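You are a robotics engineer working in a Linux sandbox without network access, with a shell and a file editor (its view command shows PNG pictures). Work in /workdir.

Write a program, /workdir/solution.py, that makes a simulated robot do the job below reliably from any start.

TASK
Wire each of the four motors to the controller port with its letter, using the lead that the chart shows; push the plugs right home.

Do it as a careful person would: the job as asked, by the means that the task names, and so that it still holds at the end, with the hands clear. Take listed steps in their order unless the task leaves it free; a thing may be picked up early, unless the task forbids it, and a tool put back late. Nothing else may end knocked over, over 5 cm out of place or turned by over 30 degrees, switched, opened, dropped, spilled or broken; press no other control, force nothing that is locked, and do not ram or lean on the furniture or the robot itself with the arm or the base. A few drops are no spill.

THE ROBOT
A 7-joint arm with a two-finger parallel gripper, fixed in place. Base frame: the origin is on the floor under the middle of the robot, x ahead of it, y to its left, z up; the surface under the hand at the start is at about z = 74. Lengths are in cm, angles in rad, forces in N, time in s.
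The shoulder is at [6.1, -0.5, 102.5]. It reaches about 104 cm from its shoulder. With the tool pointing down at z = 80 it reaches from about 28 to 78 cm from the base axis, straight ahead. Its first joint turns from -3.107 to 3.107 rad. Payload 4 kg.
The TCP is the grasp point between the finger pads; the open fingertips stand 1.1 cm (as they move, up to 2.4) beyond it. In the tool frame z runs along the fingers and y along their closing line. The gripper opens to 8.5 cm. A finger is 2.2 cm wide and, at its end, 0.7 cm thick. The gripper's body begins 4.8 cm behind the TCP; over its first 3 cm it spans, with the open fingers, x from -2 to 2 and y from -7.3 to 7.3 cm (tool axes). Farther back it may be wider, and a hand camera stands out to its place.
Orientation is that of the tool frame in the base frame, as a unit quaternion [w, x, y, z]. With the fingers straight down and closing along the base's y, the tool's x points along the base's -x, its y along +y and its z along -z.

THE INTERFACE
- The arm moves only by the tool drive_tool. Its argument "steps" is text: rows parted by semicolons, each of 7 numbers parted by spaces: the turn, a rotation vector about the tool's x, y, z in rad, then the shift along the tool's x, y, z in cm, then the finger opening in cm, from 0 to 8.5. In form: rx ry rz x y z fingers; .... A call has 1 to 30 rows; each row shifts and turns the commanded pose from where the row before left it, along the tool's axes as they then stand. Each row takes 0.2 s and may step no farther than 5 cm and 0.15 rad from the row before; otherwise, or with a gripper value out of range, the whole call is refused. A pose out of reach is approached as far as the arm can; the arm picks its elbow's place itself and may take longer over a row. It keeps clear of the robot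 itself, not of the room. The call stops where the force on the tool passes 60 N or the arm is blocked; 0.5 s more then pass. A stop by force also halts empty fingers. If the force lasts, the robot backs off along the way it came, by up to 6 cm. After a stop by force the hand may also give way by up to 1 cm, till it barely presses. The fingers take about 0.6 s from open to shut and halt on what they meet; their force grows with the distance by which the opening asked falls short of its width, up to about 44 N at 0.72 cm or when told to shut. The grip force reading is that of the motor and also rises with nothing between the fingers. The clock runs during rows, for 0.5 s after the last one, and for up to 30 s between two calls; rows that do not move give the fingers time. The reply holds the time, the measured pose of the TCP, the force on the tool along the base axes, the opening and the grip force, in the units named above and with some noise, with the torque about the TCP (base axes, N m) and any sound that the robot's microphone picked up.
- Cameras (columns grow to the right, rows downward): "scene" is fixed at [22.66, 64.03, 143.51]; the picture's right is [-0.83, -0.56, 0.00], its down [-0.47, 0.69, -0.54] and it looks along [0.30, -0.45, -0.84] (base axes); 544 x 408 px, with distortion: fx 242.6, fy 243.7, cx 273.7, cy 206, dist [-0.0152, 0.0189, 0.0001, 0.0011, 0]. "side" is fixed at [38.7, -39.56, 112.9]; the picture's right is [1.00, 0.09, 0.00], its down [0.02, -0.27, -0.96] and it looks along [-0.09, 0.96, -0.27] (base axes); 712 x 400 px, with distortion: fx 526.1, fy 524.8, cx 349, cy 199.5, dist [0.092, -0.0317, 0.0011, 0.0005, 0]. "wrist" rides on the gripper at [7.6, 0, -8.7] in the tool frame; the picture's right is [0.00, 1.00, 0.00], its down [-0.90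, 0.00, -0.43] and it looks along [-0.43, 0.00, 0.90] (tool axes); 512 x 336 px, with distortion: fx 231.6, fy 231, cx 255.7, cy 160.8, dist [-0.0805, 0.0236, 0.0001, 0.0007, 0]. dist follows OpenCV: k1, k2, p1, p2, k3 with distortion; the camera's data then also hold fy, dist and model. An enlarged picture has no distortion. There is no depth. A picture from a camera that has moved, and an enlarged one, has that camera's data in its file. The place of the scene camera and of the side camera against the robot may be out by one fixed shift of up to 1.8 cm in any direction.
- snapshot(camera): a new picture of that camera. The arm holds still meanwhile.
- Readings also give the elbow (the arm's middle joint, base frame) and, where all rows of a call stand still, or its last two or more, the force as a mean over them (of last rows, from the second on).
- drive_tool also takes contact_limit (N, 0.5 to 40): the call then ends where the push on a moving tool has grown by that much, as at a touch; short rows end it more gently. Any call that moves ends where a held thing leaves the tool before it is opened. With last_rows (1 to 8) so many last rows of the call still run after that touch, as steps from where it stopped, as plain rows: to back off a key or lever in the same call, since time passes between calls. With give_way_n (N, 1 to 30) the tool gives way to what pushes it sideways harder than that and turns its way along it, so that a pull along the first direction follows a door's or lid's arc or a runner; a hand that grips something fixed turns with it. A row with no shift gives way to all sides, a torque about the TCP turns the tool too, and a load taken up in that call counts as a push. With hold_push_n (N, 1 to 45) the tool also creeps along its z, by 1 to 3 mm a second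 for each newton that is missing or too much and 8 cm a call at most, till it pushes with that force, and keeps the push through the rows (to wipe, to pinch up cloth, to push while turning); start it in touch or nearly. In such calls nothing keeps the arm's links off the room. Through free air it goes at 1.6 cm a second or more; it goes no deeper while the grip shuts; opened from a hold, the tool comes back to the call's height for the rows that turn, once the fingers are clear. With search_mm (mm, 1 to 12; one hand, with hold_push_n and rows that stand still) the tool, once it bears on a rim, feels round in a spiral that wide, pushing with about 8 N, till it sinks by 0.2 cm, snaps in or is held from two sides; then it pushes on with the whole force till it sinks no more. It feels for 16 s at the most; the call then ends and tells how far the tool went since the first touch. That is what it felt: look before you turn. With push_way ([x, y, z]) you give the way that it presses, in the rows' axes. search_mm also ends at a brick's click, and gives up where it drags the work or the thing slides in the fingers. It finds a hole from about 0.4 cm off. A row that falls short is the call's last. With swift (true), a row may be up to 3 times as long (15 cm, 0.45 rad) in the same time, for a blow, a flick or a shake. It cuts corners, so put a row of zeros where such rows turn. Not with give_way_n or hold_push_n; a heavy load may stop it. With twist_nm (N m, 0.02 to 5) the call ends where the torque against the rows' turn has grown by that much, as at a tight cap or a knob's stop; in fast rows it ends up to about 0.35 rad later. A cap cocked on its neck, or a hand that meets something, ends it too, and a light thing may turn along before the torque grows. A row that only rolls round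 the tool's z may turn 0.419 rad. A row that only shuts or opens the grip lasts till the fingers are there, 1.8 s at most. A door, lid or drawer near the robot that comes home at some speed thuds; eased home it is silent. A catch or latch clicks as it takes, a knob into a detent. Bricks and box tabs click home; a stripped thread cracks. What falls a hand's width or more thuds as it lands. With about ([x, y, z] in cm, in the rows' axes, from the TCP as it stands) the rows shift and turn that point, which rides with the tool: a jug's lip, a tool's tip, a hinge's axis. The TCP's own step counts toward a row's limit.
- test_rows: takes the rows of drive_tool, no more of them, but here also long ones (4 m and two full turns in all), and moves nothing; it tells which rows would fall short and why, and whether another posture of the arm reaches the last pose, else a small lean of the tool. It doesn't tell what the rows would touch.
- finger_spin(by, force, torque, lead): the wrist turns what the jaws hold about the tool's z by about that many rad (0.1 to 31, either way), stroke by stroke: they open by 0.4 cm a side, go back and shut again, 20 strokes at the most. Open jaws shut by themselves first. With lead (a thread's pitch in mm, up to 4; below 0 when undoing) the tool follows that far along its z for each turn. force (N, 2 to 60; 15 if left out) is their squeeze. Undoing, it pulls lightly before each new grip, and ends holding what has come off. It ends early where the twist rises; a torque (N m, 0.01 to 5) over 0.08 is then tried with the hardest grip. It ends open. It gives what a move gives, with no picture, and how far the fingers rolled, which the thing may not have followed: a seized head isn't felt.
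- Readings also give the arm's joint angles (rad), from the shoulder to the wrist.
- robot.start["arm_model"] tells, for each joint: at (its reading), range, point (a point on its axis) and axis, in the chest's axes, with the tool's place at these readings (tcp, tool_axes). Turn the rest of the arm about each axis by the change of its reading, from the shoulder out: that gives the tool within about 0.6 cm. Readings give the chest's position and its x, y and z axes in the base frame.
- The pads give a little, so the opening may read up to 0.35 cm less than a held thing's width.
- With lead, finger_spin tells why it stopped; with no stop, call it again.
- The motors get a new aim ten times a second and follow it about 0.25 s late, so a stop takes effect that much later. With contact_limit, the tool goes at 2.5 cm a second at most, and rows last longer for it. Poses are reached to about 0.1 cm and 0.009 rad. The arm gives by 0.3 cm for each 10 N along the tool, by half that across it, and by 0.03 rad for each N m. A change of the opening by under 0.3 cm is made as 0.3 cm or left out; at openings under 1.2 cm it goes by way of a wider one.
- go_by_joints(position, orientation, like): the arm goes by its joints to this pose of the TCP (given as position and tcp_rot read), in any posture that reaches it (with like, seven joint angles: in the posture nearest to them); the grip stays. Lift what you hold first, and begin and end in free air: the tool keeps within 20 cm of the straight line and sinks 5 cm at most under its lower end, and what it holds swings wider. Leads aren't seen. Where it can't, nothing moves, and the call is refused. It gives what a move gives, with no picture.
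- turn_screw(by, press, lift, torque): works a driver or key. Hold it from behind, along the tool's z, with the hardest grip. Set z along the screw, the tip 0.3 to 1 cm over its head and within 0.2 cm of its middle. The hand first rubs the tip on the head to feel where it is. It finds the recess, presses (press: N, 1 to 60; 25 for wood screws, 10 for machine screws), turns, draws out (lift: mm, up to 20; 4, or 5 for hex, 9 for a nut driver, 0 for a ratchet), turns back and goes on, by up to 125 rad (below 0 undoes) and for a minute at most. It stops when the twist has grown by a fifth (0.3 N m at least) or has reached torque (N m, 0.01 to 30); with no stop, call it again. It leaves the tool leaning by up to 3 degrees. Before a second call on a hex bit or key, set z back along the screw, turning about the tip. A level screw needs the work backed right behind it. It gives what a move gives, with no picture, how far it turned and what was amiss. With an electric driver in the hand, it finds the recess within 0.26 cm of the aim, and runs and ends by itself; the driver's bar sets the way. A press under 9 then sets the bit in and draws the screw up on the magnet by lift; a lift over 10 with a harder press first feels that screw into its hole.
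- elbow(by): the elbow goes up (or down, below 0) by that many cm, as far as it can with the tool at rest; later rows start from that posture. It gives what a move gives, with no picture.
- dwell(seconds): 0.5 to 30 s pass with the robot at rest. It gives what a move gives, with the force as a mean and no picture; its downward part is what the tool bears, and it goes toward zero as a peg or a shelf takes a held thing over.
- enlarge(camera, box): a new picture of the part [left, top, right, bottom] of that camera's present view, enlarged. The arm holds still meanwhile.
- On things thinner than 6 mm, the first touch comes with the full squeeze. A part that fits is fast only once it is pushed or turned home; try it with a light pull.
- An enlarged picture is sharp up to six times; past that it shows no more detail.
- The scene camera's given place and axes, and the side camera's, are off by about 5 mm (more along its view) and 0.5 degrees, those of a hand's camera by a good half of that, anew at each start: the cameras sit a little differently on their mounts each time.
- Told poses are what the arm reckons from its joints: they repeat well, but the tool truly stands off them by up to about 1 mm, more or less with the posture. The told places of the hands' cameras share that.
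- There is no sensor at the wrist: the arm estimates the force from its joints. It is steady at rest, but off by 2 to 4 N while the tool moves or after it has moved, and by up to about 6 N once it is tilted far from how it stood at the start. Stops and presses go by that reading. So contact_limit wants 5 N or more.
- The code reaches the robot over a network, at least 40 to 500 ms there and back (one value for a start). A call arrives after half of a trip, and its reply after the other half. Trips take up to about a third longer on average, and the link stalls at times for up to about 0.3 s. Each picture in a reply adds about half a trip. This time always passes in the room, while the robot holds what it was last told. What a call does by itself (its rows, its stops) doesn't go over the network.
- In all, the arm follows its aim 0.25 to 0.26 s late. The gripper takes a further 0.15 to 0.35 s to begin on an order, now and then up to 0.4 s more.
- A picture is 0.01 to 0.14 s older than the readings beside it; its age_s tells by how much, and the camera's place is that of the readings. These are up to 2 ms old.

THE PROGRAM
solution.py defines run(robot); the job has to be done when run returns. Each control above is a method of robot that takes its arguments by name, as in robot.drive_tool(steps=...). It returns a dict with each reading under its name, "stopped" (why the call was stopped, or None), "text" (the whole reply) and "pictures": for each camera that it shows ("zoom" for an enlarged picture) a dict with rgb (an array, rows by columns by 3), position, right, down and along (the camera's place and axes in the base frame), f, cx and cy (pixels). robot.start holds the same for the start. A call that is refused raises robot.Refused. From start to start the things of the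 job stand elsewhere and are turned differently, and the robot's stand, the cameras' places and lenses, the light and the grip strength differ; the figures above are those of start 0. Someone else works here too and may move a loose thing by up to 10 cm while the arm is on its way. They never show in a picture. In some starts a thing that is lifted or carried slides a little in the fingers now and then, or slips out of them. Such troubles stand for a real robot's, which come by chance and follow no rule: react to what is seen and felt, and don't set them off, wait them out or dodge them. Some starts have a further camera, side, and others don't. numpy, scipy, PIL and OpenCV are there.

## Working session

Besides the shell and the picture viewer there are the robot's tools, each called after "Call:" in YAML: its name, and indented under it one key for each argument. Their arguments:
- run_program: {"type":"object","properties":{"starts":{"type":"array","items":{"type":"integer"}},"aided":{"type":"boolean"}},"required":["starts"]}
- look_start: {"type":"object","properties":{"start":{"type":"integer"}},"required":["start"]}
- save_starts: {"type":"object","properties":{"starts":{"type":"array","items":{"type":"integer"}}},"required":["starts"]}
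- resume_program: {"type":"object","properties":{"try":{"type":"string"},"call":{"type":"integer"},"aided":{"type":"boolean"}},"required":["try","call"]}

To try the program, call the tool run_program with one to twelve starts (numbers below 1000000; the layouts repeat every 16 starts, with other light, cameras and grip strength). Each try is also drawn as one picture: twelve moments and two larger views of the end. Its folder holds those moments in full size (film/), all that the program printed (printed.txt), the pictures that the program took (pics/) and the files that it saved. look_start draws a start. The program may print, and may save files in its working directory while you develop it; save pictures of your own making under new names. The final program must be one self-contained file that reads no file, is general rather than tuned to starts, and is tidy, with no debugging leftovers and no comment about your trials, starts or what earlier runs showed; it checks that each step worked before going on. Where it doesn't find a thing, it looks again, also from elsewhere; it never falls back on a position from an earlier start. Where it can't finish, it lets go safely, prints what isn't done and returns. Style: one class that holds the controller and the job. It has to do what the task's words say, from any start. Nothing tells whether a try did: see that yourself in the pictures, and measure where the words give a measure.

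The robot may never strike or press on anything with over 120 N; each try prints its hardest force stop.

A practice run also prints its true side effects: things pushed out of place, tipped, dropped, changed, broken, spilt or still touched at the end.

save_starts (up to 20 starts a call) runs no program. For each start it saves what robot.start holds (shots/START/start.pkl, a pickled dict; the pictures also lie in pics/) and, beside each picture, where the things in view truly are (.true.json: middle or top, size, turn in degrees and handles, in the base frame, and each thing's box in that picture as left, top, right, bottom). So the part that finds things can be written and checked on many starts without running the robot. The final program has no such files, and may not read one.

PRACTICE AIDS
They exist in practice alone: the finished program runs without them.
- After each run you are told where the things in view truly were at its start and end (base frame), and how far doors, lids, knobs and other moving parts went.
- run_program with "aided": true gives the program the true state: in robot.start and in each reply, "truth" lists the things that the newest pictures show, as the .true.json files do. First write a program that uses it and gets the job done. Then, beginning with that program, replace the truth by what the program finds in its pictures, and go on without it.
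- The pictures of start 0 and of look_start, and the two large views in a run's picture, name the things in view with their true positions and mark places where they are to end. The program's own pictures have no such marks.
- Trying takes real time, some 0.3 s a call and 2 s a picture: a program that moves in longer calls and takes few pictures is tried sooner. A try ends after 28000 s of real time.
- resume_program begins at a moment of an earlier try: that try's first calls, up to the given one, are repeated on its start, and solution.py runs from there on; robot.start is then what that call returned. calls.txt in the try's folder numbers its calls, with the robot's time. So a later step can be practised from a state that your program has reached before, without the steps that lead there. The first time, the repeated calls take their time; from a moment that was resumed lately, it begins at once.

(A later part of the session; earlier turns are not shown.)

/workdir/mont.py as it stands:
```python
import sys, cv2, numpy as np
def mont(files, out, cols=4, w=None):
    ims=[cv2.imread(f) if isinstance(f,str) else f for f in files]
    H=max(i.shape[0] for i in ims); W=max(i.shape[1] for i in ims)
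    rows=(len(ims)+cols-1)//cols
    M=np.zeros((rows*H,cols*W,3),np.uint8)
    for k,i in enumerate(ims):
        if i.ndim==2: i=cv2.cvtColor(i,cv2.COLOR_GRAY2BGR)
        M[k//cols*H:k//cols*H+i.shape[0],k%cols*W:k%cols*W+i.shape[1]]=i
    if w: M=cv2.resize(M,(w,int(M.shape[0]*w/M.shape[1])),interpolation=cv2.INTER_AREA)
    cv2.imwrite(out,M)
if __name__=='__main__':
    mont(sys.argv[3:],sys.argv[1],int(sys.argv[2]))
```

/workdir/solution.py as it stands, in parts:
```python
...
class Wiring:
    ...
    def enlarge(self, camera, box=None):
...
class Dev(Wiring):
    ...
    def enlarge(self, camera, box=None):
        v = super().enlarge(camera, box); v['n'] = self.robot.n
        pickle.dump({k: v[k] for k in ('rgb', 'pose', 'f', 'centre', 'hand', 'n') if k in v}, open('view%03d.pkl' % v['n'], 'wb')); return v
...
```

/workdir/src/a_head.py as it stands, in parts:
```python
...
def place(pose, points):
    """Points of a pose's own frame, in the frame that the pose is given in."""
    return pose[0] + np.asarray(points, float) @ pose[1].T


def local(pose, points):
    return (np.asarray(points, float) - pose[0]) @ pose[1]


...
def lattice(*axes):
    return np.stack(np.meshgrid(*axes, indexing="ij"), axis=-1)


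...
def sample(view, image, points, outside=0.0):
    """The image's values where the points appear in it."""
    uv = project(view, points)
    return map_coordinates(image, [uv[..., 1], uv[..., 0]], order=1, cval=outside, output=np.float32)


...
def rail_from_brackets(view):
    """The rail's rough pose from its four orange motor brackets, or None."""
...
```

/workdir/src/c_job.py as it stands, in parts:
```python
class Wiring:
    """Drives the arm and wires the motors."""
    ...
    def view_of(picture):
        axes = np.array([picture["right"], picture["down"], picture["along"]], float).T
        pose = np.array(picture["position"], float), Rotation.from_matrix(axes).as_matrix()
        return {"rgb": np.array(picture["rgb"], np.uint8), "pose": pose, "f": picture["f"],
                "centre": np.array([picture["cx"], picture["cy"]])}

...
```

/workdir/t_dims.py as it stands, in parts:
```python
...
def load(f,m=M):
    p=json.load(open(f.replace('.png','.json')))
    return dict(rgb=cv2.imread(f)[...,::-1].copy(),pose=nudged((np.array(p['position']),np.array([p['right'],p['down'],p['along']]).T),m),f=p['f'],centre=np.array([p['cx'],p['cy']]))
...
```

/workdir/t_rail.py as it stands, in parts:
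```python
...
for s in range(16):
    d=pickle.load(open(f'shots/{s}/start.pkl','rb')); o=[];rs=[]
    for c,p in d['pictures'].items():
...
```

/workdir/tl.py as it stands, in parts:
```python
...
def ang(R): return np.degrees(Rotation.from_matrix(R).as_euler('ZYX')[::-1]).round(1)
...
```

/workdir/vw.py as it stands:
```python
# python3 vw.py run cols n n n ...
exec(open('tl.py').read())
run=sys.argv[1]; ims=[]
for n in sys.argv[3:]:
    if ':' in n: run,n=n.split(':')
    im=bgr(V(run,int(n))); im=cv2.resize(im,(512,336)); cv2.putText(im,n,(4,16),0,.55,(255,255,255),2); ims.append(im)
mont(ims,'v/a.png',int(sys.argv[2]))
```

View /workdir/runs/015_start6/film.png

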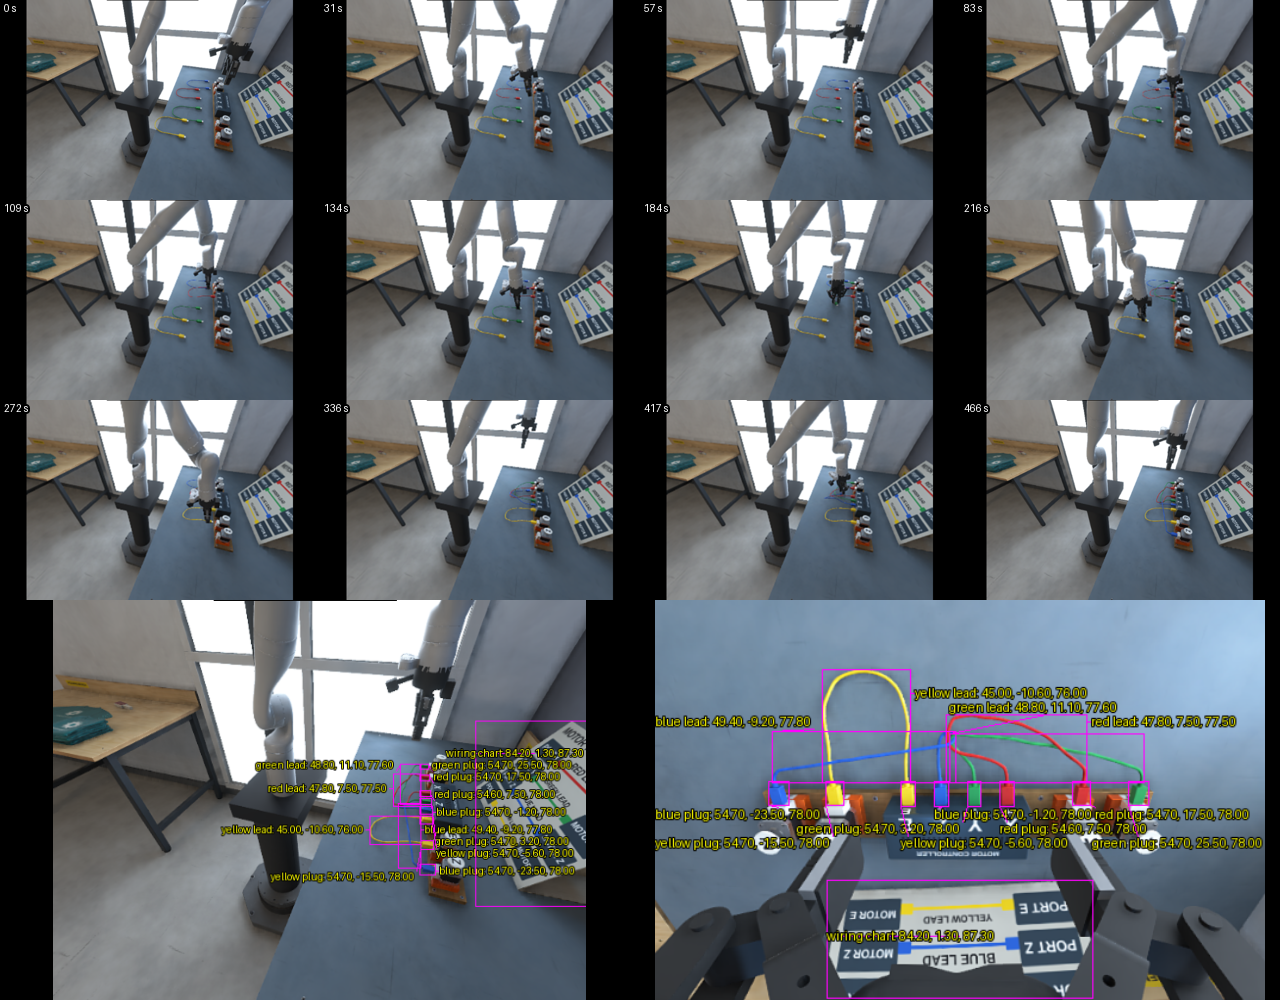

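```bash
cd /workdir; cut -c1-210 runs/015_start6/log.txt | grep -v "seen" | head -150
```

```text
  posture 0 [-1.42  0.3  -1.74  1.73 -2.76 -1.24 -0.39]
rail [55.79  1.07 73.98] [ 0.  0. -0.] {'red': [1, 2], 'green': [0, 3], 'blue': [4, 7], 'yellow': [5, 6]}
CONNECT #35 t=54.0 red 2 [-10.6   6.    0.6] rpy [0.  0.  7.5]
  lean 0.25
  #40 measured ('[-10.41   6.17   0.65] rpy [-0.1  0.1  7.5]', 0.0)
  #44 held [-1.57  0.09  2.61] [ 0.3 14.6  0.1] q 0.91 w 1.60 34.1
  #47 held [-1.58  0.08  2.61] [ 0.3 14.7  0.1] q 0.90 w 1.60 34.2
  #47 held [-1.66  0.08  2.72] [ 0.3 14.   0.1] q 0.93 w 1.60 34.2
  socket True [ 0.01 -0.01  0.02]
KEYS ['stopped', 'text', 'clock', 'position', 'tcp_rot', 'force', 'torque', 'width', 'gripper_force', 'joint angles', 'elbow', "joints allow a turn about the tool's z of", 'chest position', 'chest axes', 'heard
   #49 drive 82.7 [53.71, 7.59, 80.12] [-2.3, -2.0, -1.6] 1.6 [-0.35  0.8  -0.82  1.94 -2.   -0.67 -1.18] ['heard: snap', "stopped in row 26: contact
  #48 push 27 from [-1.25 -0.02 -0.04] [-0.   0.3 -0.3] to [ 0.05  0.03 -0.09] SNAP
  gap -0.02
  -> OK
CONNECT #55 t=88.2 red 1 [-12.   17.    0.6] rpy [ 0.   0.  22.5]
  lean 0.25
  #60 measured ('[-11.65  17.14   0.59] rpy [-0.2  0.1 20.8]', 0.0)
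  #64 held [-1.51  0.09  2.61] [-0.  14.2 -0.2] q 0.90 w 1.60 34.2
  #67 held [-1.51  0.09  2.63] [ 0.  14.7 -0. ] q 0.73 w 1.60 34.0
  #67 held [-1.56  0.08  2.3 ] [ -0.  -17.2  -0.1] q 0.60 w 1.60 34.0
  socket True [-0.    0.04 -0.01]
   #71 drive 119.7 [53.8, 17.52, 80.11] [-3.0, -1.3, -1.4] 1.6 [-0.06  0.8  -0.73  1.85 -2.06 -0.7  -1.32] ['heard: snap', "stopped in row 25: contact
  #70 push 27 from [-1.28  0.02 -0.01] [-0. -0. -0.] to [ 0.12  0.02 -0.07] SNAP
  gap -0.06
  -> OK
CONNECT #77 t=125.6 green 0 [-9.8 -4.   0.6] rpy [0.  0.  7.5]
  lean 0.25
  #82 measured ('[-9.62 -3.95  0.59] rpy [-0.1  0.3  7.1]', 0.0)
  #86 held [-1.51  0.09  2.68] [-0.1 14.4  0. ] q 0.76 w 1.60 34.2
  #89 held [-1.51  0.09  2.69] [-0.1 15.   0. ] q 0.64 w 1.60 33.7
  #89 held [-1.63  0.08  2.43] [ -0.1 -18.1   0.2] q 0.55 w 1.60 33.7
  socket True [0.01 0.02 0.02]
   #93 drive 165.8 [53.75, 25.51, 80.19] [-0.9, -2.1, -1.7] 1.6 [ 0.15  0.84 -0.69  1.72 -2.11 -0.77 -1.39] ['heard: snap', "stopped in row 25: contact
  #92 push 27 from [-1.32 -0.04  0.01] [-0.  -0.3  0.1] to [ 0.09  0.02 -0.06] SNAP
  gap -0.03
  -> OK
CONNECT #99 t=172.5 green 3 [-11.2   0.    0.6] rpy [  0.   0. -60.]
  lean 0.25
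  #104 measured ('[-11.21   0.04   0.61] rpy [ -0.   -0.2 -59.5]', 0.0)
  #108 held [-1.56  0.08  2.76] [-0.1 14.4  0.2] q 0.89 w 1.60 33.8
  #111 held [-1.57  0.07  2.76] [ 0.  14.6  0.4] q 0.75 w 1.60 33.6
  #111 held [-1.63  0.07  2.84] [-0.  14.1  0.4] q 0.75 w 1.60 33.6
  socket True [0.02 0.03 0.03]
   #113 drive 202.5 [53.7, 3.22, 80.31] [-2.7, -1.6, -1.6] 1.6 [-0.43  0.76 -0.77  1.97 -2.04 -0.6  -1.06] ['heard: snap', "stopped in row 25: contact
  #112 push 27 from [-1.28  0.04 -0.  ] [-0.1  0.2 -0.1] to [ 0.07  0.   -0.04] SNAP
  gap -0.02
  -> OK
CONNECT #119 t=208.2 yellow 5 [-16.4 -16.8   0.6] rpy [0. 0. 0.]
  lean 0.25
  #124 measured ('[-16.43 -16.69   0.8 ] rpy [-0.3  1.9  0.4]', 0.0)
  #128 held [-1.48  0.08  2.52] [ 0.2 15.6  0.3] q 0.84 w 1.60 33.5
  #131 held [-1.49  0.08  2.52] [ 0.2 15.4  0.3] q 0.92 w 1.60 34.1
  #131 held [-1.64  0.08  2.7 ] [ 0.2 14.3  0.3] q 0.97 w 1.60 34.1
  socket True [-0.01  0.01 -0.01]
   #135 drive 241.9 [53.64, -5.59, 80.11] [-3.3, -1.6, 1.5] 1.6 [-0.63  0.75 -0.73  1.98 -2.08 -0.52 -0.81] ['heard: snap', "stopped in row 24: contact
  #134 push 27 from [-1.18  0.01 -0.04] [-0.3 -0.2  0.2] to [-0.05  0.02  0.05] SNAP
  gap -0.06
  -> OK
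CONNECT #141 t=247.9 yellow 6 [-15.6 -27.2   0.6] rpy [  0.    0.  -67.5]
  lean 0.25
  #146 measured ('[-15.41 -27.09   0.8 ] rpy [  0.    0.6 -64.6]', 0.0)
  #150 held [-1.61  0.06  2.58] [ 0.5 15.2  0.6] q 0.88 w 1.60 33.5
  #153 held [-1.62  0.08  2.6 ] [ 0.5 16.   0.4] q 0.70 w 1.60 33.9
  #153 held [-1.57  0.07  2.24] [  0.5 -10.3   0.3] q 0.61 w 1.60 33.9
  socket True [-0.01 -0.   -0.01]
   #155 drive 279.9 [53.49, -15.54, 80.11] [-5.3, -2.1, -1.7] 1.6 [-0.93  0.83 -0.84  1.9  -2.11 -0.57 -0.52] ['heard: snap', "stopped in row 23: contact
  #154 push 27 from [-1.25  0.03  0.01] [0.1 0.  0.2] to [-0.05 -0.    0.04] SNAP
  gap -0.02
  -> OK
CONNECT #161 t=285.7 blue 4 [-5.2 32.   0.6] rpy [0.  0.  7.5]
  lean 0.25
  #166 measured ('[-5.14 32.09  0.65] rpy [0.2 0.4 5.2]', 0.0)
  #170 held [-1.49  0.08  2.67] [-0.  14.7 -0.1] q 0.80 w 1.60 33.7
  #173 held [-1.49  0.08  2.67] [ 0.1 14.6  0.2] q 0.88 w 1.60 33.7
  #173 held [-1.54  0.08  2.73] [ 0.1 14.1  0.2] q 0.89 w 1.60 33.7
  socket True [0.   0.01 0.  ]
   #177 drive 327.1 [53.76, -1.22, 80.22] [-2.7, -1.5, -2.0] 1.6 [-0.53  0.75 -0.74  1.97 -2.07 -0.56 -0.94] ['heard: snap', "stopped in row 23: contact
  #176 push 27 from [-1.18  0.06 -0.05] [-0.1 -0.  -0.3] to [ 0.06 -0.02 -0.03] SNAP
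  gap -0.1
  -> OK
CONNECT #186 t=335.8 blue 7 [-3.8 18.   0.6] rpy [ 0.   0.  22.5]
  lean None
  #186 TUG blue [-3.8 18.   0.6] rpy [ 0.   0.  22.5]
  #193 cable 13 True [-15.74   6.81   2.53] 0.29
   #194 drive 349.6 [39.12, 6.44, 78.87] [4.9, -0.7, -0.6] 0.29 [-0.18  0.59 -0.51  2.22 -2.47 -0.46 -1.91] ["stopped in row 3: contact
  #197 tug ends at [-16.77   5.29  10.21]
  -> FAILED
CONNECT #200 t=357.7 blue 7 [-5.2 16.8  0.6] rpy [ 0.   0.  22.5]
  lean None
  #200 TUG blue [-5.2 16.8  0.6] rpy [ 0.   0.  22.5]
  #210 cable 16 True [-13.6    2.41   2.48] 0.24
   #211 drive 374.6 [41.5, 0.98, 79.81] [4.1, -2.8, -2.2] 0.24 [-0.45  0.64 -0.66  2.13 -2.44 -0.59 -1.26] ["stopped in row 4: contact
  #214 tug ends at [-14.53   0.03  10.2 ]
  -> FAILED
CONNECT #217 t=382.2 blue 7 [-7.  14.6  0.6] rpy [ 0.   0.  37.5]
  lean 0.25
  #222 measured ('[-7.   14.69  0.74] rpy [-0.1  0.6 35.5]', 0.0)
  #226 held [-1.24  0.08  2.67] [-0.2 18.2  0.1] q 0.74 w 1.60 33.7
   #227 drive 395.0 [48.18, 15.31, 77.02] [-0.2, -1.6, 1.2] 1.56 [-0.17  0.78 -0.67  2.08 -1.92 -0.4  -0.81] ["stopped in row 1: contact
  #227 PUTDOWN w 1.56
   #230 drive 403.9 [47.39, 13.6, 77.27] [0.1, -2.8, 0.5] 1.68 [-0.21  0.75 -0.66  2.12 -1.92 -0.37 -0.79] ["stopped in row 16: contact
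  -> FAILED
CONNECT #235 t=409.4 blue 7 [-8.  12.6  0.6] rpy [ 0.   0.  37.5]
  lean 0.25
  #240 measured ('[-7.85 12.75  0.67] rpy [ 0.   0.5 34.2]', 0.0)
  #244 held [-1.43  0.08  2.6 ] [ 0.2 14.8 -0.1] q 0.88 w 1.60 33.9
  #247 held [-1.43  0.09  2.61] [ 0.2 15.1  0. ] q 0.65 w 1.60 33.9
  #247 held [-1.54  0.09  2.32] [  0.2 -19.7  -0.3] q 0.55 w 1.60 33.9
  socket True [-0.   -0.   -0.01]
   #249 drive 450.2 [53.82, -23.53, 80.17] [-1.8, 1.9, -0.9] 1.6 [-1.02  0.88 -0.81  1.75 -2.28 -0.64 -0.19] ['heard: snap', "stopped in row 25: contact
  #248 push 27 from [-1.28 -0.01 -0.03] [-0.1  0.3  0.1] to [ 0.05 -0.01 -0.01] SNAP
  gap -0.08
  -> OK
INSPECT #252
  gap 0.0
  gap -0.04
  gap 0.07
  gap 0.02
  gap -0.0
  gap -0.03
  gap -0.0
  gap -0.04
STORY P r2+ r1+ g0+ g3+ y5+ y6+ b4+ b7(noplan)(tug)! b7(noplan)(tug)! b7(down)! b7+ I
```

View /workdir/runs/015_start3/film.png

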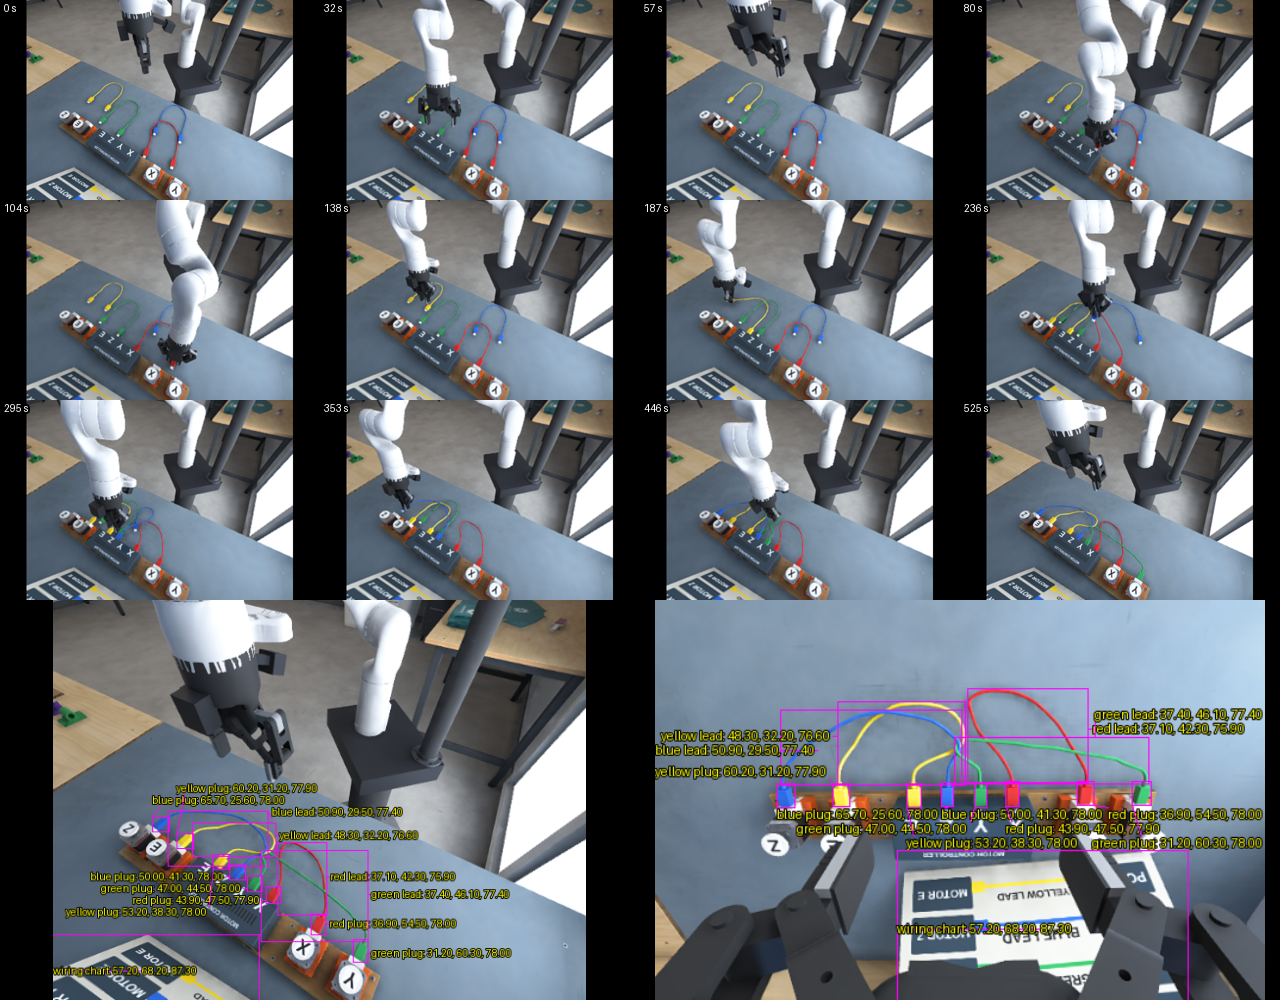

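```bash
cd /workdir && grep KEYS runs/015_start3/log.txt | cut -c200-; sed -n '/CONNECT.*blue 7/,$p' runs/015_start3/log.txt | cut -c1-190 | grep -v "seen\|socket\|gap" | head -90; grep -n "60 N\|passed" runs/015_start3/log.txt | head -3
```

```text
es', 'heard', 'stopped in row 24', 'pictures'] 'snap'
CONNECT #120 t=215.7 blue 7 [-12.4   8.2   0.6] rpy [ 0.  0. 15.]
  lean 0.25
  #125 measured ('[-12.3    8.17   0.7 ] rpy [ 0.6  0.3 12.4]', 0.0)
  #129 held [-1.63 -0.24  2.6 ] [ 0.2 15.1  0.6] q 0.81 w 1.61 34.5
   #130 drive 236.3 [41.34, 35.88, 84.65] [-1.9, 2.4, -3.6] 1.61 [ 0.15  0.77 -0.93  1.86 -2.19 -0.68 -0.62] ["stopped in row 9: contact
  #130 PUTDOWN w 1.61
  -> FAILED
CONNECT #138 t=250.0 blue 4 [-14.2  18.6   0.6] rpy [ 0.   0.  37.5]
  lean 0.25
  #143 measured ('[-14.11  18.63   0.61] rpy [ 0.2 -0.7 38.8]', 0.0)
  #147 held [-1.6  -0.24  2.56] [-0.1 14.  -0.1] q 0.86 w 1.61 34.8
  #150 held [-1.6  -0.24  2.56] [-0.1 13.9  0. ] q 0.88 w 1.61 34.4
  #150 held [-1.6  -0.24  2.56] [-0.1 13.9  0. ] q 0.88 w 1.61 34.4
   #154 drive 291.3 [49.37, 40.66, 80.14] [-1.6, -1.8, -3.6] 1.61 [ 0.31  0.96 -0.8   1.53 -2.2  -0.8  -0.65] ['heard: snap', "stopped in row 25: contact
  #153 push 27 from [-1.29 -0.06  0.05] [-0.1  0.  -0.1] to [ 0.18 -0.04 -0.05] SNAP
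  -> OK
CONNECT #160 t=297.6 blue 7 [-9.4 -0.4  0.6] rpy [ 0.  0. 30.]
  lean 0.25
  #163 measured ('[-9.41 -0.4   0.66] rpy [ 0.2 -0.1 31.2]', 1.0)
  #163 TUG blue [-9.41 -0.4   0.66] rpy [ 0.2 -0.1 31.2]
  #170 cable 41 True [-16.37   3.01   2.55] 0.29
   #171 drive 315.7 [34.83, 33.92, 78.0] [1.8, 0.5, -2.3] 0.29 [ 0.38  0.85 -0.77  1.85 -2.3  -0.78 -0.9 ] ["stopped in row 2: contact
  #174 tug ends at [-17.15   3.5   10.2 ]
  -> FAILED
CONNECT #177 t=323.4 blue 7 [-9.  -0.8  0.6] rpy [ 0.  0. 30.]
  lean 0.25
  #182 measured ('[-8.93 -0.95  0.71] rpy [ 0.5  0.3 26.1]', 0.02)
  #187 held [-1.47 -0.22  2.57] [-0.1 15.4 -0.9] q 0.71 w 1.63 34.7
  #190 held [-1.48 -0.23  2.54] [ 0.1 14.5 -0.4] q 0.64 w 1.61 34.9
  #190 held [-1.32 -0.23  2.01] [ -0.1 -12.5  -0.7] q 0.55 w 1.61 34.9
   #194 drive 364.5 [65.18, 24.97, 80.14] [-1.9, -3.6, -2.1] 1.61 [-0.05  1.07 -0.87  1.31 -2.29 -0.9  -0.12] ['heard: snap', "stopped in row 25: contact
  #193 push 27 from [-1.36 -0.   -0.02] [0.1 0.3 0.1] to [ 0.16 -0.05 -0.06] SNAP
  -> OK
CONNECT #200 t=371.2 green 3 [ -4.8 -15.    0.6] rpy [0. 0. 0.]
  lean None
  #200 TUG green [ -4.8 -15.    0.6] rpy [0. 0. 0.]
  #209 cable 77 True [ -8.63 -15.53   2.74] 0.31
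  #213 tug ends at [-12.77 -13.88  10.44]
  -> FAILED
   #214 drive 397.9 [50.29, 27.11, 89.47] [-1.8, -2.1, -2.6] 6.43 [ 0.02  0.81 -0.94  1.51 -2.46 -1.12 -0.33] ['stops so far: 1, the hardest at 62 N', 'stopped in row 4: the force on the too
CONNECT #216 t=397.9 green 3 [ -9.2 -14.2   0.6] rpy [0. 0. 0.]
  lean 0.25
   #218 drive 401.3 [53.71, 27.8, 87.68] [-0.3, -0.3, -3.0] 2.64 [-0.05  0.8  -0.92  1.64 -2.34 -0.84 -0.35] ['stops so far: 1, the hardest at 62 N']
   #220 drive 403.3 [52.41, 26.45, 81.23] [-1.3, -1.1, -3.1] 2.59 [-0.01  0.84 -0.8   1.77 -2.22 -0.65 -0.51] ['stops so far: 1, the hardest at 62 N']
  #221 measured ('[ -9.   -14.34   0.63] rpy [-0.8 -0.  -2.6]', 0.0)
   #222 drive 406.1 [52.56, 26.48, 77.72] [-0.5, 0.3, -3.7] 2.59 [ 0.03  0.89 -0.72  1.78 -2.15 -0.58 -0.56] ['stops so far: 1, the hardest at 62 N']
   #223 drive 407.8 [52.53, 26.45, 76.78] [0.5, -1.3, -2.5] 2.59 [ 0.04  0.9  -0.7   1.79 -2.14 -0.55 -0.59] ['stops so far: 1, the hardest at 62 N']
   #224 drive 409.5 [52.53, 26.45, 76.79] [-1.4, -0.9, -3.0] 1.61 [ 0.05  0.89 -0.69  1.79 -2.12 -0.54 -0.61] ['stops so far: 1, the hardest at 62 N']
  #225 held [-1.58 -0.24  2.66] [-0.3 14.5  0.3] q 0.72 w 1.61 34.9
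   #226 drive 422.8 [44.09, 41.74, 80.36] [-1.6, -1.4, -3.9] 1.61 [ 0.41  0.87 -0.72  1.67 -2.19 -0.69 -0.81] ['stops so far: 1, the hardest at 62 N']
   #227 drive 423.8 [44.14, 41.72, 80.25] [-2.3, -1.2, -2.2] 1.61 [ 0.41  0.87 -0.72  1.68 -2.18 -0.69 -0.81] ['stops so far: 1, the hardest at 62 N']
  #228 held [-1.58 -0.24  2.67] [-0.3 14.6  0.3] q 0.77 w 1.61 34.9
  #228 held [-1.65 -0.24  2.74] [-0.3 14.1  0.3] q 0.78 w 1.61 34.9
   #229 drive 426.0 [45.1, 42.8, 80.2] [0.6, 1.6, -3.0] 1.61 [ 0.42  0.9  -0.73  1.62 -2.2  -0.72 -0.79] ['stops so far: 1, the hardest at 62 N']
   #230 drive 427.0 [45.19, 42.63, 80.2] [0.2, -0.1, -3.2] 1.61 [ 0.41  0.89 -0.73  1.62 -2.19 -0.72 -0.79] ['stops so far: 1, the hardest at 62 N']
   #231 drive 428.1 [45.13, 42.8, 80.34] [-0.5, -0.2, -3.4] 1.61 [ 0.42  0.89 -0.73  1.62 -2.2  -0.72 -0.78] ['stops so far: 1, the hardest at 62 N']
   #232 drive 434.1 [46.22, 43.76, 80.26] [-2.3, -4.9, -2.0] 1.61 [ 0.42  0.93 -0.74  1.54 -2.22 -0.78 -0.73] ['heard: snap', 'stops so far: 1, the hardest at 62 N', "stopped in row 25: cont
  #231 push 27 from [-1.24  0.05  0.1 ] [ 0.1  0.1 -0.1] to [ 0.17 -0.05 -0.02] SNAP
   #234 drive 436.2 [46.22, 43.85, 80.23] [-1.9, -1.3, -2.4] 2.59 [ 0.42  0.92 -0.73  1.56 -2.2  -0.75 -0.75] ['stops so far: 1, the hardest at 62 N']
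   #235 drive 438.1 [46.24, 43.8, 87.39] [-0.9, -0.2, -4.1] 2.59 [ 0.38  0.83 -0.83  1.5  -2.31 -0.9  -0.65] ['stops so far: 1, the hardest at 62 N']
  -> OK
   #236 drive 440.3 [40.72, 35.03, 104.95] [-2.2, -0.3, -2.5] 8.52 [ 0.27  0.63 -1.    1.24 -2.63 -1.53 -0.41] ['stops so far: 1, the hardest at 62 N']
CONNECT #238 t=440.3 green 0 [-4.6 -3.8  0.6] rpy [  0.    0.  -22.5]
  lean None
  #238 TUG green [-4.6 -3.8  0.6] rpy [  0.    0.  -22.5]
   #240 drive 444.4 [43.54, 35.07, 85.45] [0.4, 0.7, -3.2] 2.21 [ 0.31  0.83 -0.8   1.52 -2.5  -1.07 -0.77] ['stops so far: 1, the hardest at 62 N']
   #242 drive 446.1 [43.54, 35.03, 81.5] [-1.2, -0.1, -2.9] 2.21 [ 0.32  0.88 -0.76  1.57 -2.45 -0.98 -0.81] ['stops so far: 1, the hardest at 62 N']
   #243 drive 448.7 [43.53, 34.96, 77.41] [-0.5, -1.3, -3.1] 2.21 [ 0.34  0.94 -0.72  1.58 -2.4  -0.91 -0.83] ['stops so far: 1, the hardest at 62 N']
   #244 drive 450.3 [43.54, 35.02, 76.45] [0.9, -0.5, -1.2] 2.21 [ 0.35  0.96 -0.7   1.59 -2.39 -0.89 -0.84] ['stops so far: 1, the hardest at 62 N']
   #245 drive 452.0 [43.55, 34.99, 76.52] [-1.4, 0.0, -2.5] 0.31 [ 0.35  0.95 -0.7   1.59 -2.38 -0.88 -0.85] ['stops so far: 1, the hardest at 62 N']
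  #245 cable 60 True [-10.07  -1.93   2.51] 0.31
   #246 drive 457.6 [36.78, 29.02, 81.49] [0.1, -0.4, -2.0] 0.31 [ 0.25  0.74 -0.77  1.89 -2.43 -0.81 -0.92] ['stops so far: 1, the hardest at 62 N']
   #247 drive 460.2 [36.77, 29.08, 77.28] [-1.3, -0.8, -2.5] 0.31 [ 0.3   0.81 -0.69  1.92 -2.35 -0.71 -0.98] ['stops so far: 1, the hardest at 62 N']
   #248 drive 461.9 [36.77, 29.07, 77.31] [-1.5, -1.0, -2.5] 2.64 [ 0.3   0.81 -0.69  1.92 -2.35 -0.71 -0.98] ['stops so far: 1, the hardest at 62 N']
   #249 drive 463.7 [36.77, 29.05, 84.3] [-1.2, -0.5, -2.5] 2.64 [ 0.22  0.69 -0.81  1.87 -2.48 -0.87 -0.87] ['stops so far: 1, the hardest at 62 N']
  #249 tug ends at [-19.06  -1.34  10.29]
  -> FAILED
   #250 drive 465.9 [40.82, 34.99, 105.0] [0.2, -1.3, -2.5] 8.47 [ 0.26  0.63 -1.01  1.24 -2.62 -1.54 -0.4 ] ['stops so far: 1, the hardest at 62 N']
CONNECT #252 t=465.9 green 0 [-13.2  -2.4   0.6] rpy [  0.   0. -15.]
  lean 0.25
   #254 drive 469.8 [42.74, 33.01, 87.76] [-0.1, -1.0, -2.9] 2.59 [ 0.19  0.67 -0.89  1.84 -2.24 -0.8  -1.01] ['stops so far: 1, the hardest at 62 N']
   #256 drive 471.9 [41.26, 32.16, 81.26] [-0.2, -1.8, -2.5] 2.59 [ 0.29  0.72 -0.73  1.96 -2.07 -0.62 -1.25] ['stops so far: 1, the hardest at 62 N']
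  #257 measured ('[-13.02  -2.59   0.66] rpy [ -0.1  -0.  -16.8]', 0.0)
   #258 drive 474.9 [41.25, 32.09, 77.75] [0.1, -0.8, -1.6] 2.59 [ 0.36  0.77 -0.62  1.99 -1.94 -0.53 -1.38] ['stops so far: 1, the hardest at 62 N']
   #259 drive 476.8 [41.2, 32.05, 76.75] [0.1, -0.9, -1.6] 2.59 [ 0.38  0.79 -0.6   2.   -1.9  -0.51 -1.41] ['stops so far: 1, the hardest at 62 N']
   #260 drive 478.4 [41.22, 32.04, 76.78] [0.2, -1.2, -1.4] 1.61 [ 0.38  0.79 -0.6   2.   -1.9  -0.51 -1.41] ['stops so far: 1, the hardest at 62 N']
  #261 held [-1.66 -0.24  2.66] [-0.  14.8  0.3] q 0.78 w 1.61 34.9
   #262 drive 496.0 [28.28, 57.47, 80.26] [-2.0, -1.0, -3.3] 1.61 [ 0.85  0.98 -0.77  1.45 -2.12 -0.9  -1.18] ['stops so far: 1, the hardest at 62 N']
   #263 drive 497.1 [28.36, 57.42, 80.16] [-0.5, -1.8, -1.9] 1.61 [ 0.85  0.98 -0.77  1.45 -2.11 -0.9  -1.18] ['stops so far: 1, the hardest at 62 N']
  #264 held [-1.66 -0.24  2.64] [-0.1 14.4  0.1] q 0.66 w 1.61 34.6
114:   #214 drive 397.9 [50.29, 27.11, 89.47] [-1.8, -2.1, -2.6] 6.43 [ 0.02  0.81 -0.94  1.51 -2.46 -1.12 -0.33] ['stops so far: 1, the hardest at 62 N', 'stopped in row 4: the force on the tool passed its limit at 62 N (the readings are from after the stop)
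```

```bash
cd /workdir && ls runs/015_start3/view*.pkl | sed 's/.*view//;s/.pkl//' | tr '\n' ' '; sed -n '200,216p' runs/015_start3/calls.txt | cut -c1-260; python3 vw.py 015_start3 3 199 200 203 215 216 219
```

```text
002 006 008 010 012 014 016 018 020 022 024 026 027 028 029 030 031 033 034 037 039 043 046 051 055 056 059 061 065 068 071 075 076 079 081 085 088 093 097 098 101 103 107 110 115 119 120 123 125 129 137 138 141 143 147 150 155 159 160 163 166 176 177 180 182 187 190 195 199 200 203 215 216 219 221 225 228 233 237 238 241 251 252 255 257 261 264 269 273 275 277 279 200 372.1 s enlarge
201 373.4 s test_rows
202 375.7 s drive_tool
203 376.0 s enlarge
204 377.3 s drive_tool
205 379.9 s drive_tool
206 381.8 s drive_tool
207 383.1 s drive_tool
208 384.3 s drive_tool
209 385.9 s drive_tool
210 390.5 s drive_tool
211 392.9 s drive_tool
212 394.6 s drive_tool
213 396.4 s drive_tool
214 397.9 s drive_tool
215 398.2 s enlarge
216 398.7 s enlarge
```

View /workdir/v/a.png

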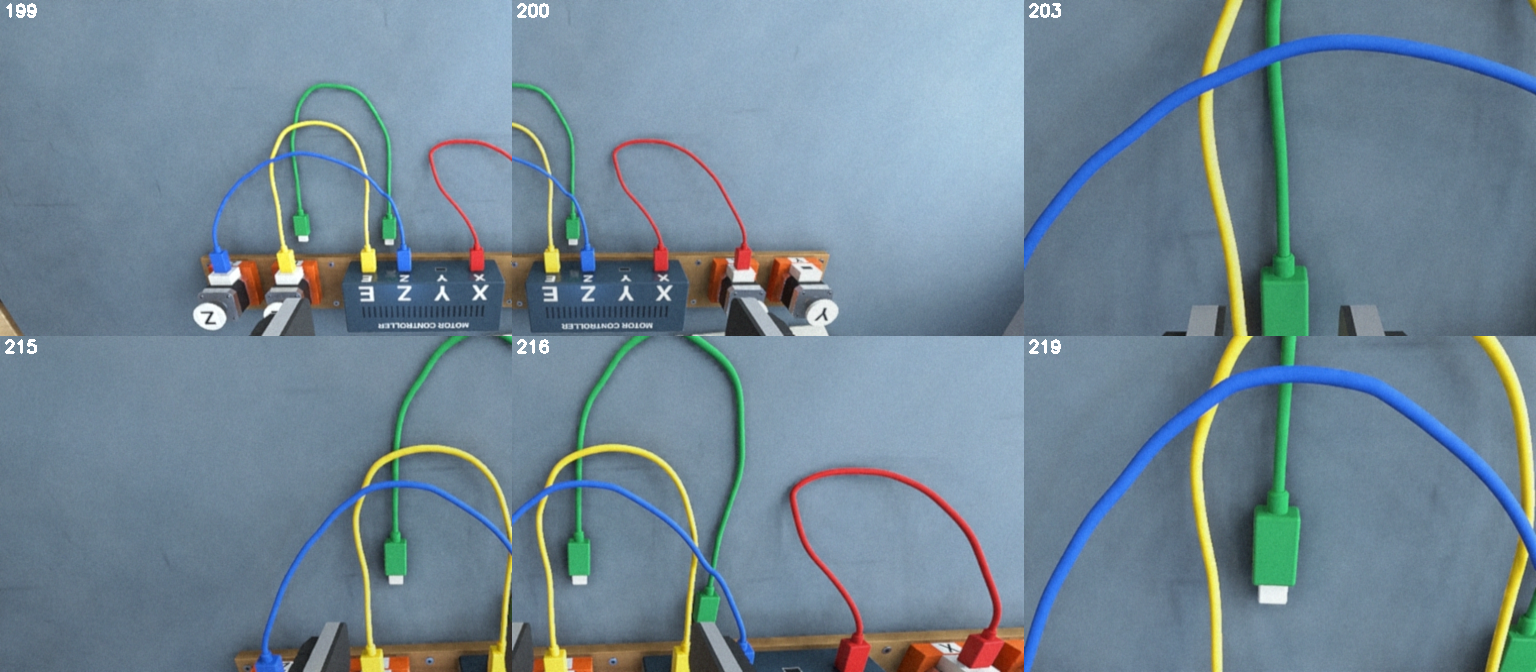

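```bash
cd /workdir && cat > dev_r.py <<'E'
def run(robot):
    r = robot
    def shot(name):
        for cam in ('scene', 'wrist'):
            p = r.snapshot(camera=cam)['pictures'][cam]; cv2.imwrite('%s_%s.png' % (name, cam), np.array(p['rgb'], np.uint8)[..., ::-1])
        p = r.enlarge(camera='scene', box=[150, 130, 400, 320])['pictures']['zoom']; cv2.imwrite('%s_zoom.png' % name, np.array(p['rgb'], np.uint8)[..., ::-1])
    print(r.start['position'], r.start['force'], r.start['width'])
    shot('a')
    for i in range(4):
        o = r.drive_tool(steps='0 0 0 0 0 -1.5 2.6; 0 0 0 0 0 0 2.6; 0 0 0 0 0 0 2.6'); print(o['position'], o['force'], o['stopped'])
    shot('b')
E
cat src/a_head.py dev_r.py > solution.py
```

```text
(no output)
```

Call:
resume_program:
  try: "015_start3"
  call: 213
  aided: true

```text
start 3: the program ran to its end; ended at 406 s after 10 calls; force stops 0; side effects: none; picture: runs/016_start3/film.png
truly, at the start (base frame, cm): blue lead middle [24.9, 35.7, 74.3]; blue plug middle [25.7, 47.0, 74.6], turned -33.0 degrees; blue plug middle [34.9, 41.0, 74.6], turned -33.0 degrees; red lead middle [31.4, 43.4, 74.5]; red plug middle [31.7, 55.2, 74.6], turned -35.0 degrees; red plug middle [40.7, 48.9, 74.6], turned -35.0 degrees; green lead middle [45.9, 27.2, 74.3]; green plug middle [49.5, 37.9, 74.6], turned -48.0 degrees; green plug middle [56.9, 29.8, 74.6], turned -48.0 degrees; yellow lead middle [52.4, 12.3, 74.3]; yellow plug middle [54.7, 23.5, 74.6], turned -41.0 degrees; yellow plug middle [63.0, 16.3, 74.6], turned -41.0 degrees
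truly, at the end (base frame, cm): blue lead middle [52.8, 27.7, 83.5]; blue plug middle [50.1, 40.8, 78.4], turned -32.0 degrees; blue plug middle [65.6, 25.6, 78.2], turned -52.0 degrees; red lead middle [37.0, 42.2, 76.2]; red plug middle [36.9, 54.5, 78.0], turned -41.0 degrees; red plug middle [43.9, 47.5, 77.9], turned -42.0 degrees; green lead middle [43.5, 26.7, 74.3]; green plug middle [49.6, 37.9, 74.6], turned -47.0 degrees; green plug middle [53.2, 27.3, 74.6], turned -47.0 degrees; yellow lead middle [50.0, 27.8, 75.9]; yellow plug middle [53.2, 38.3, 78.0], turned -45.0 degrees; yellow plug middle [60.2, 31.2, 77.9], turned -45.0 degrees; wiring chart middle [57.2, 68.2, 87.3], turned -40.0 degrees
[50.07, 24.63, 84.43] [3.9, 5.5, -5.9] 2.57
[50.23, 24.78, 85.74] [8.4, 8.8, -11.8] None
[50.4, 25.03, 87.03] [9.9, 15.5, -16.3] None
[50.63, 25.3, 88.13] [19.8, 19.3, -26.0] None
[51.01, 25.75, 89.26] [18.2, 18.8, -32.5] None
```

```bash
cd /workdir && python3 -c "
import cv2
from mont import mont
mont([cv2.resize(cv2.imread('runs/016_start3/%s.png'%n),(600,420)) for n in ('a_zoom','a_wrist','b_zoom','b_wrist')],'v/a.png',2)"
```

```text
(no output)
```

View /workdir/v/a.png

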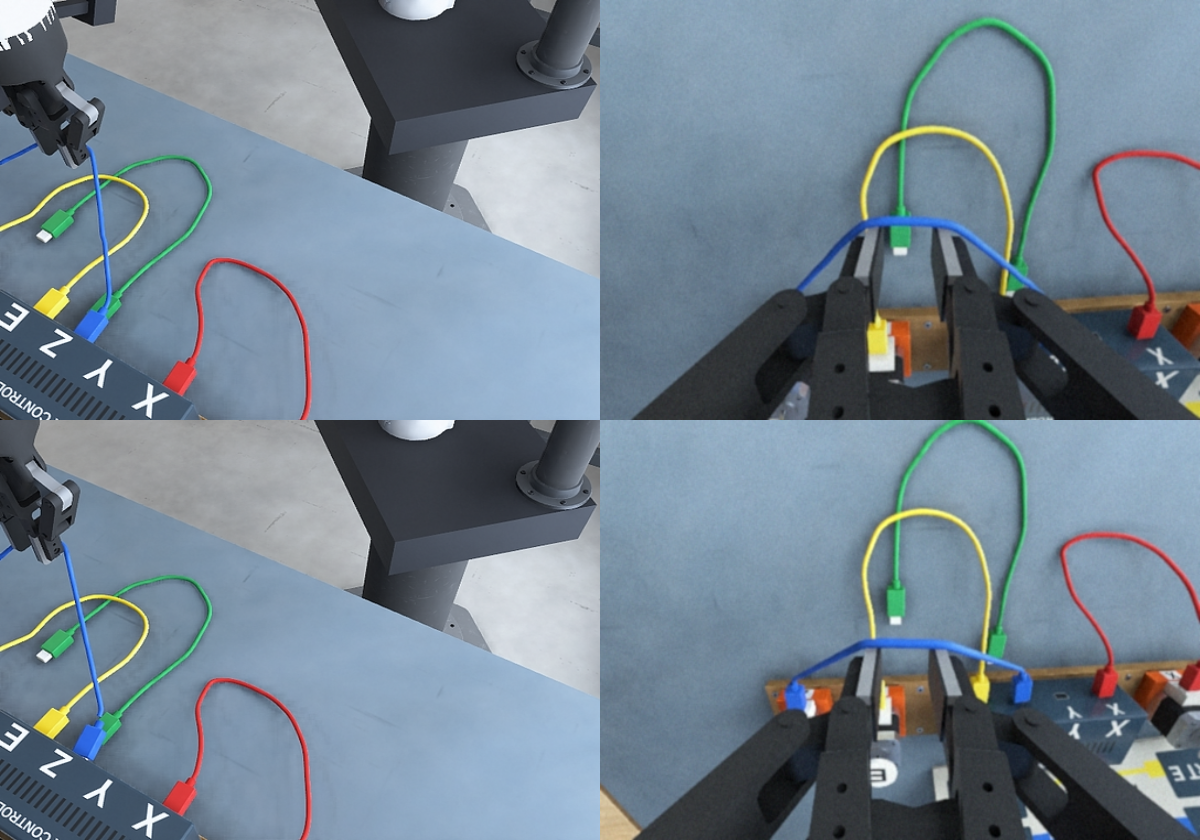

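```bash
cd /workdir && cat > t_lay.py <<'E'
exec(open('tl.py').read())
import json
ims=[]
for s in range(16):
    st=pickle.load(open(f'shots/{s}/start.pkl','rb'))
    v=Wiring.view_of(st['pictures']['scene'])
    rail=rail_from_brackets(v)
    f=glob.glob(f'shots/{s}/pics/*scene*.true.json')[0]
    t=json.load(open(f)); 
    t=t if isinstance(t,list) else t.get('things') or list(t.values())[0]
    out={}
    for o in t:
        if 'plug' in o['name']: out.setdefault(o['name'][0],[]).append(local(rail,o['middle'])[:2].round(0).astype(int).tolist())
    print(s, rail[0][:2].round(0), int(ang(rail[1])[2]), ' '.join(f'{k}{v}'.replace(' ','') for k,v in sorted(out.items(),key=lambda kv:-np.mean(kv[1],axis=0)[1])))
    g=place(rail,lattice(np.arange(8,-42,-.25),np.arange(60,-60,-.25),[0.3])[:,:,0])
    im=np.dstack([sample(v,v['rgb'][...,c].astype(np.float32),g) for c in (2,1,0)]).astype(np.uint8)
    cv2.putText(im,str(s),(4,16),0,.55,(255,255,255),2); ims.append(im)
mont(ims,'v/a.png',3)
E
python3 t_lay.py
```

```text
Traceback (most recent call last):
  File "/workdir/t_lay.py", line 13, in <module>
    if 'plug' in o['name']: out.setdefault(o['name'][0],[]).append(local(rail,o['middle'])[:2].round(0).astype(int).tolist())
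                                                                              ~^^^^^^^^^^
KeyError: 'middle'
```

```bash
cd /workdir && head -c 900 $(ls shots/0/pics/*scene*.true.json)
```

```text
{"time_s": 0.0, "things": [{"name": "blue lead", "centre": [25.1, 50.5, 74.3], "corners": [[20.0, 48.3, 74.2], [26.3, 44.8, 74.2], [33.2, 55.7, 74.6], [23.1, 59.9, 74.6]], "top_z": 74.6, "box": [254, 286, 311, 346]}, {"name": "blue plug", "centre": [23.8, 61.8, 74.6], "size": [1.6, 1.2, 4.2], "yaw": -22.0, "tilt": 90, "foot_top_z": [74.0, 75.2], "box": [260, 345, 276, 358]}, {"name": "blue plug", "centre": [34.0, 57.5, 74.6], "size": [1.6, 1.2, 4.2], "yaw": -23.0, "tilt": 90, "foot_top_z": [74.0, 75.2], "box": [239, 305, 254, 317]}, {"name": "red lead", "centre": [25.0, 43.7, 74.4], "corners": [[19.6, 42.0, 74.5], [26.2, 37.8, 74.2], [32.6, 48.5, 74.6], [24.3, 53.2, 74.6]], "top_z": 74.6, "box": [271, 266, 323, 319]}, {"name": "red plug", "centre": [25.3, 55.0, 74.6], "size": [1.6, 1.2, 4.2], "yaw": -28.0, "tilt": 90, "foot_top_z": [74.0, 75.2], "box": [271, 317, 287, 329]}, {"name": "re
```

```bash
cd /workdir && sed -i "s/o\['middle'\]/o['centre']/" t_lay.py && python3 t_lay.py
```

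```text
0 [45. 57.] 45 b[[-11,18],[-7,8]] r[[-15,13],[-12,4]] g[[-15,-5],[-13,-16]] y[[-4,-22],[-10,-32]]
1 [56. 48.] 46 b[[-4,38],[-10,30]] r[[-13,17],[-7,7]] g[[-16,-2],[-16,-13]] y[[-20,-22],[-14,-31]]
2 [55. 43.] 45 b[[-8,20],[-11,7]] r[[-11,14],[-6,3]] g[[-13,-5],[-12,-16]] y[[-8,-11],[-8,-22]]
3 [50. 45.] 48 r[[-4,20],[-3,10]] b[[-14,19],[-13,9]] g[[-5,-4],[-6,-15]] y[[-12,-18],[-12,-29]]
4 [52. 48.] 46 b[[-6,37],[-3,27]] r[[-5,7],[-5,-4]] g[[-15,5],[-15,-6]] y[[-3,-23],[-9,-32]]
5 [45. 48.] 46 b[[-9,36],[-7,25]] r[[-6,15],[-2,5]] g[[-13,1],[-10,-10]] y[[-7,-5],[-2,-15]]Traceback (most recent call last):
  File "/workdir/t_lay.py", line 13, in <module>
    if 'plug' in o['name']: out.setdefault(o['name'][0],[]).append(local(rail,o['centre'])[:2].round(0).astype(int).tolist())
                                                                   ~~~~~^^^^^^^^^^^^^^^^^^
  File "<string>", line 74, in local
TypeError: 'NoneType' object is not subscriptable
```

```bash
cd /workdir && sed -i "s/    rail=rail_from_brackets(v)/    rail=rail_from_brackets(v) or rail_from_brackets(Wiring.view_of(st['pictures']['wrist'])) or (np.array([55.8,1.,74]),np.eye(3))/" t_lay.py && python3 t_lay.py | tail -10
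```

```text
6 [55. -2.] 0 b[[-4,35],[-3,24]] r[[-11,20],[-10,9]] g[[-9,-1],[-8,-12]] y[[-16,-14],[-16,-25]]
7 [57. 47.] 43 b[[-12,37],[-9,27]] r[[-8,17],[-7,6]] g[[-17,13],[-14,2]] y[[-8,-23],[-8,-34]]
8 [48. 53.] 46 b[[-6,34],[-11,24]] r[[-5,17],[-3,6]] g[[-8,1],[-9,-9]] y[[-7,-24],[-9,-35]]
9 [51. 39.] 45 b[[-20,28],[-21,17]] r[[-10,17],[-11,7]] g[[-7,-4],[-11,-14]] y[[-22,-11],[-25,-21]]
10 [59. 42.] 43 b[[-8,40],[-7,29]] r[[-9,16],[-5,5]] g[[-10,9],[-14,-1]] y[[-3,-26],[1,-36]]
11 [42. 54.] 43 b[[-6,30],[-12,21]] r[[-10,10],[-8,-1]] g[[-10,-7],[-4,-16]] y[[-20,-22],[-19,-33]]
12 [43. 57.] 46 b[[-10,15],[-3,6]] r[[-11,-2],[-18,-11]] g[[-11,-7],[-12,-18]] y[[-8,-24],[-3,-34]]
13 [45. 45.] 45 b[[-15,32],[-10,22]] r[[-10,13],[-14,3]] g[[-7,2],[-5,-9]] y[[-11,-21],[-6,-31]]
14 [40. 51.] 46 b[[-3,32],[-9,22]] r[[-14,6],[-10,-4]] g[[-5,0],[-3,-11]] y[[-15,-19],[-12,-30]]
15 [44. 48.] 43 b[[-10,19],[-8,8]] r[[-9,13],[-5,3]] g[[-6,-4],[-2,-15]] y[[-3,-29],[-5,-40]]
```

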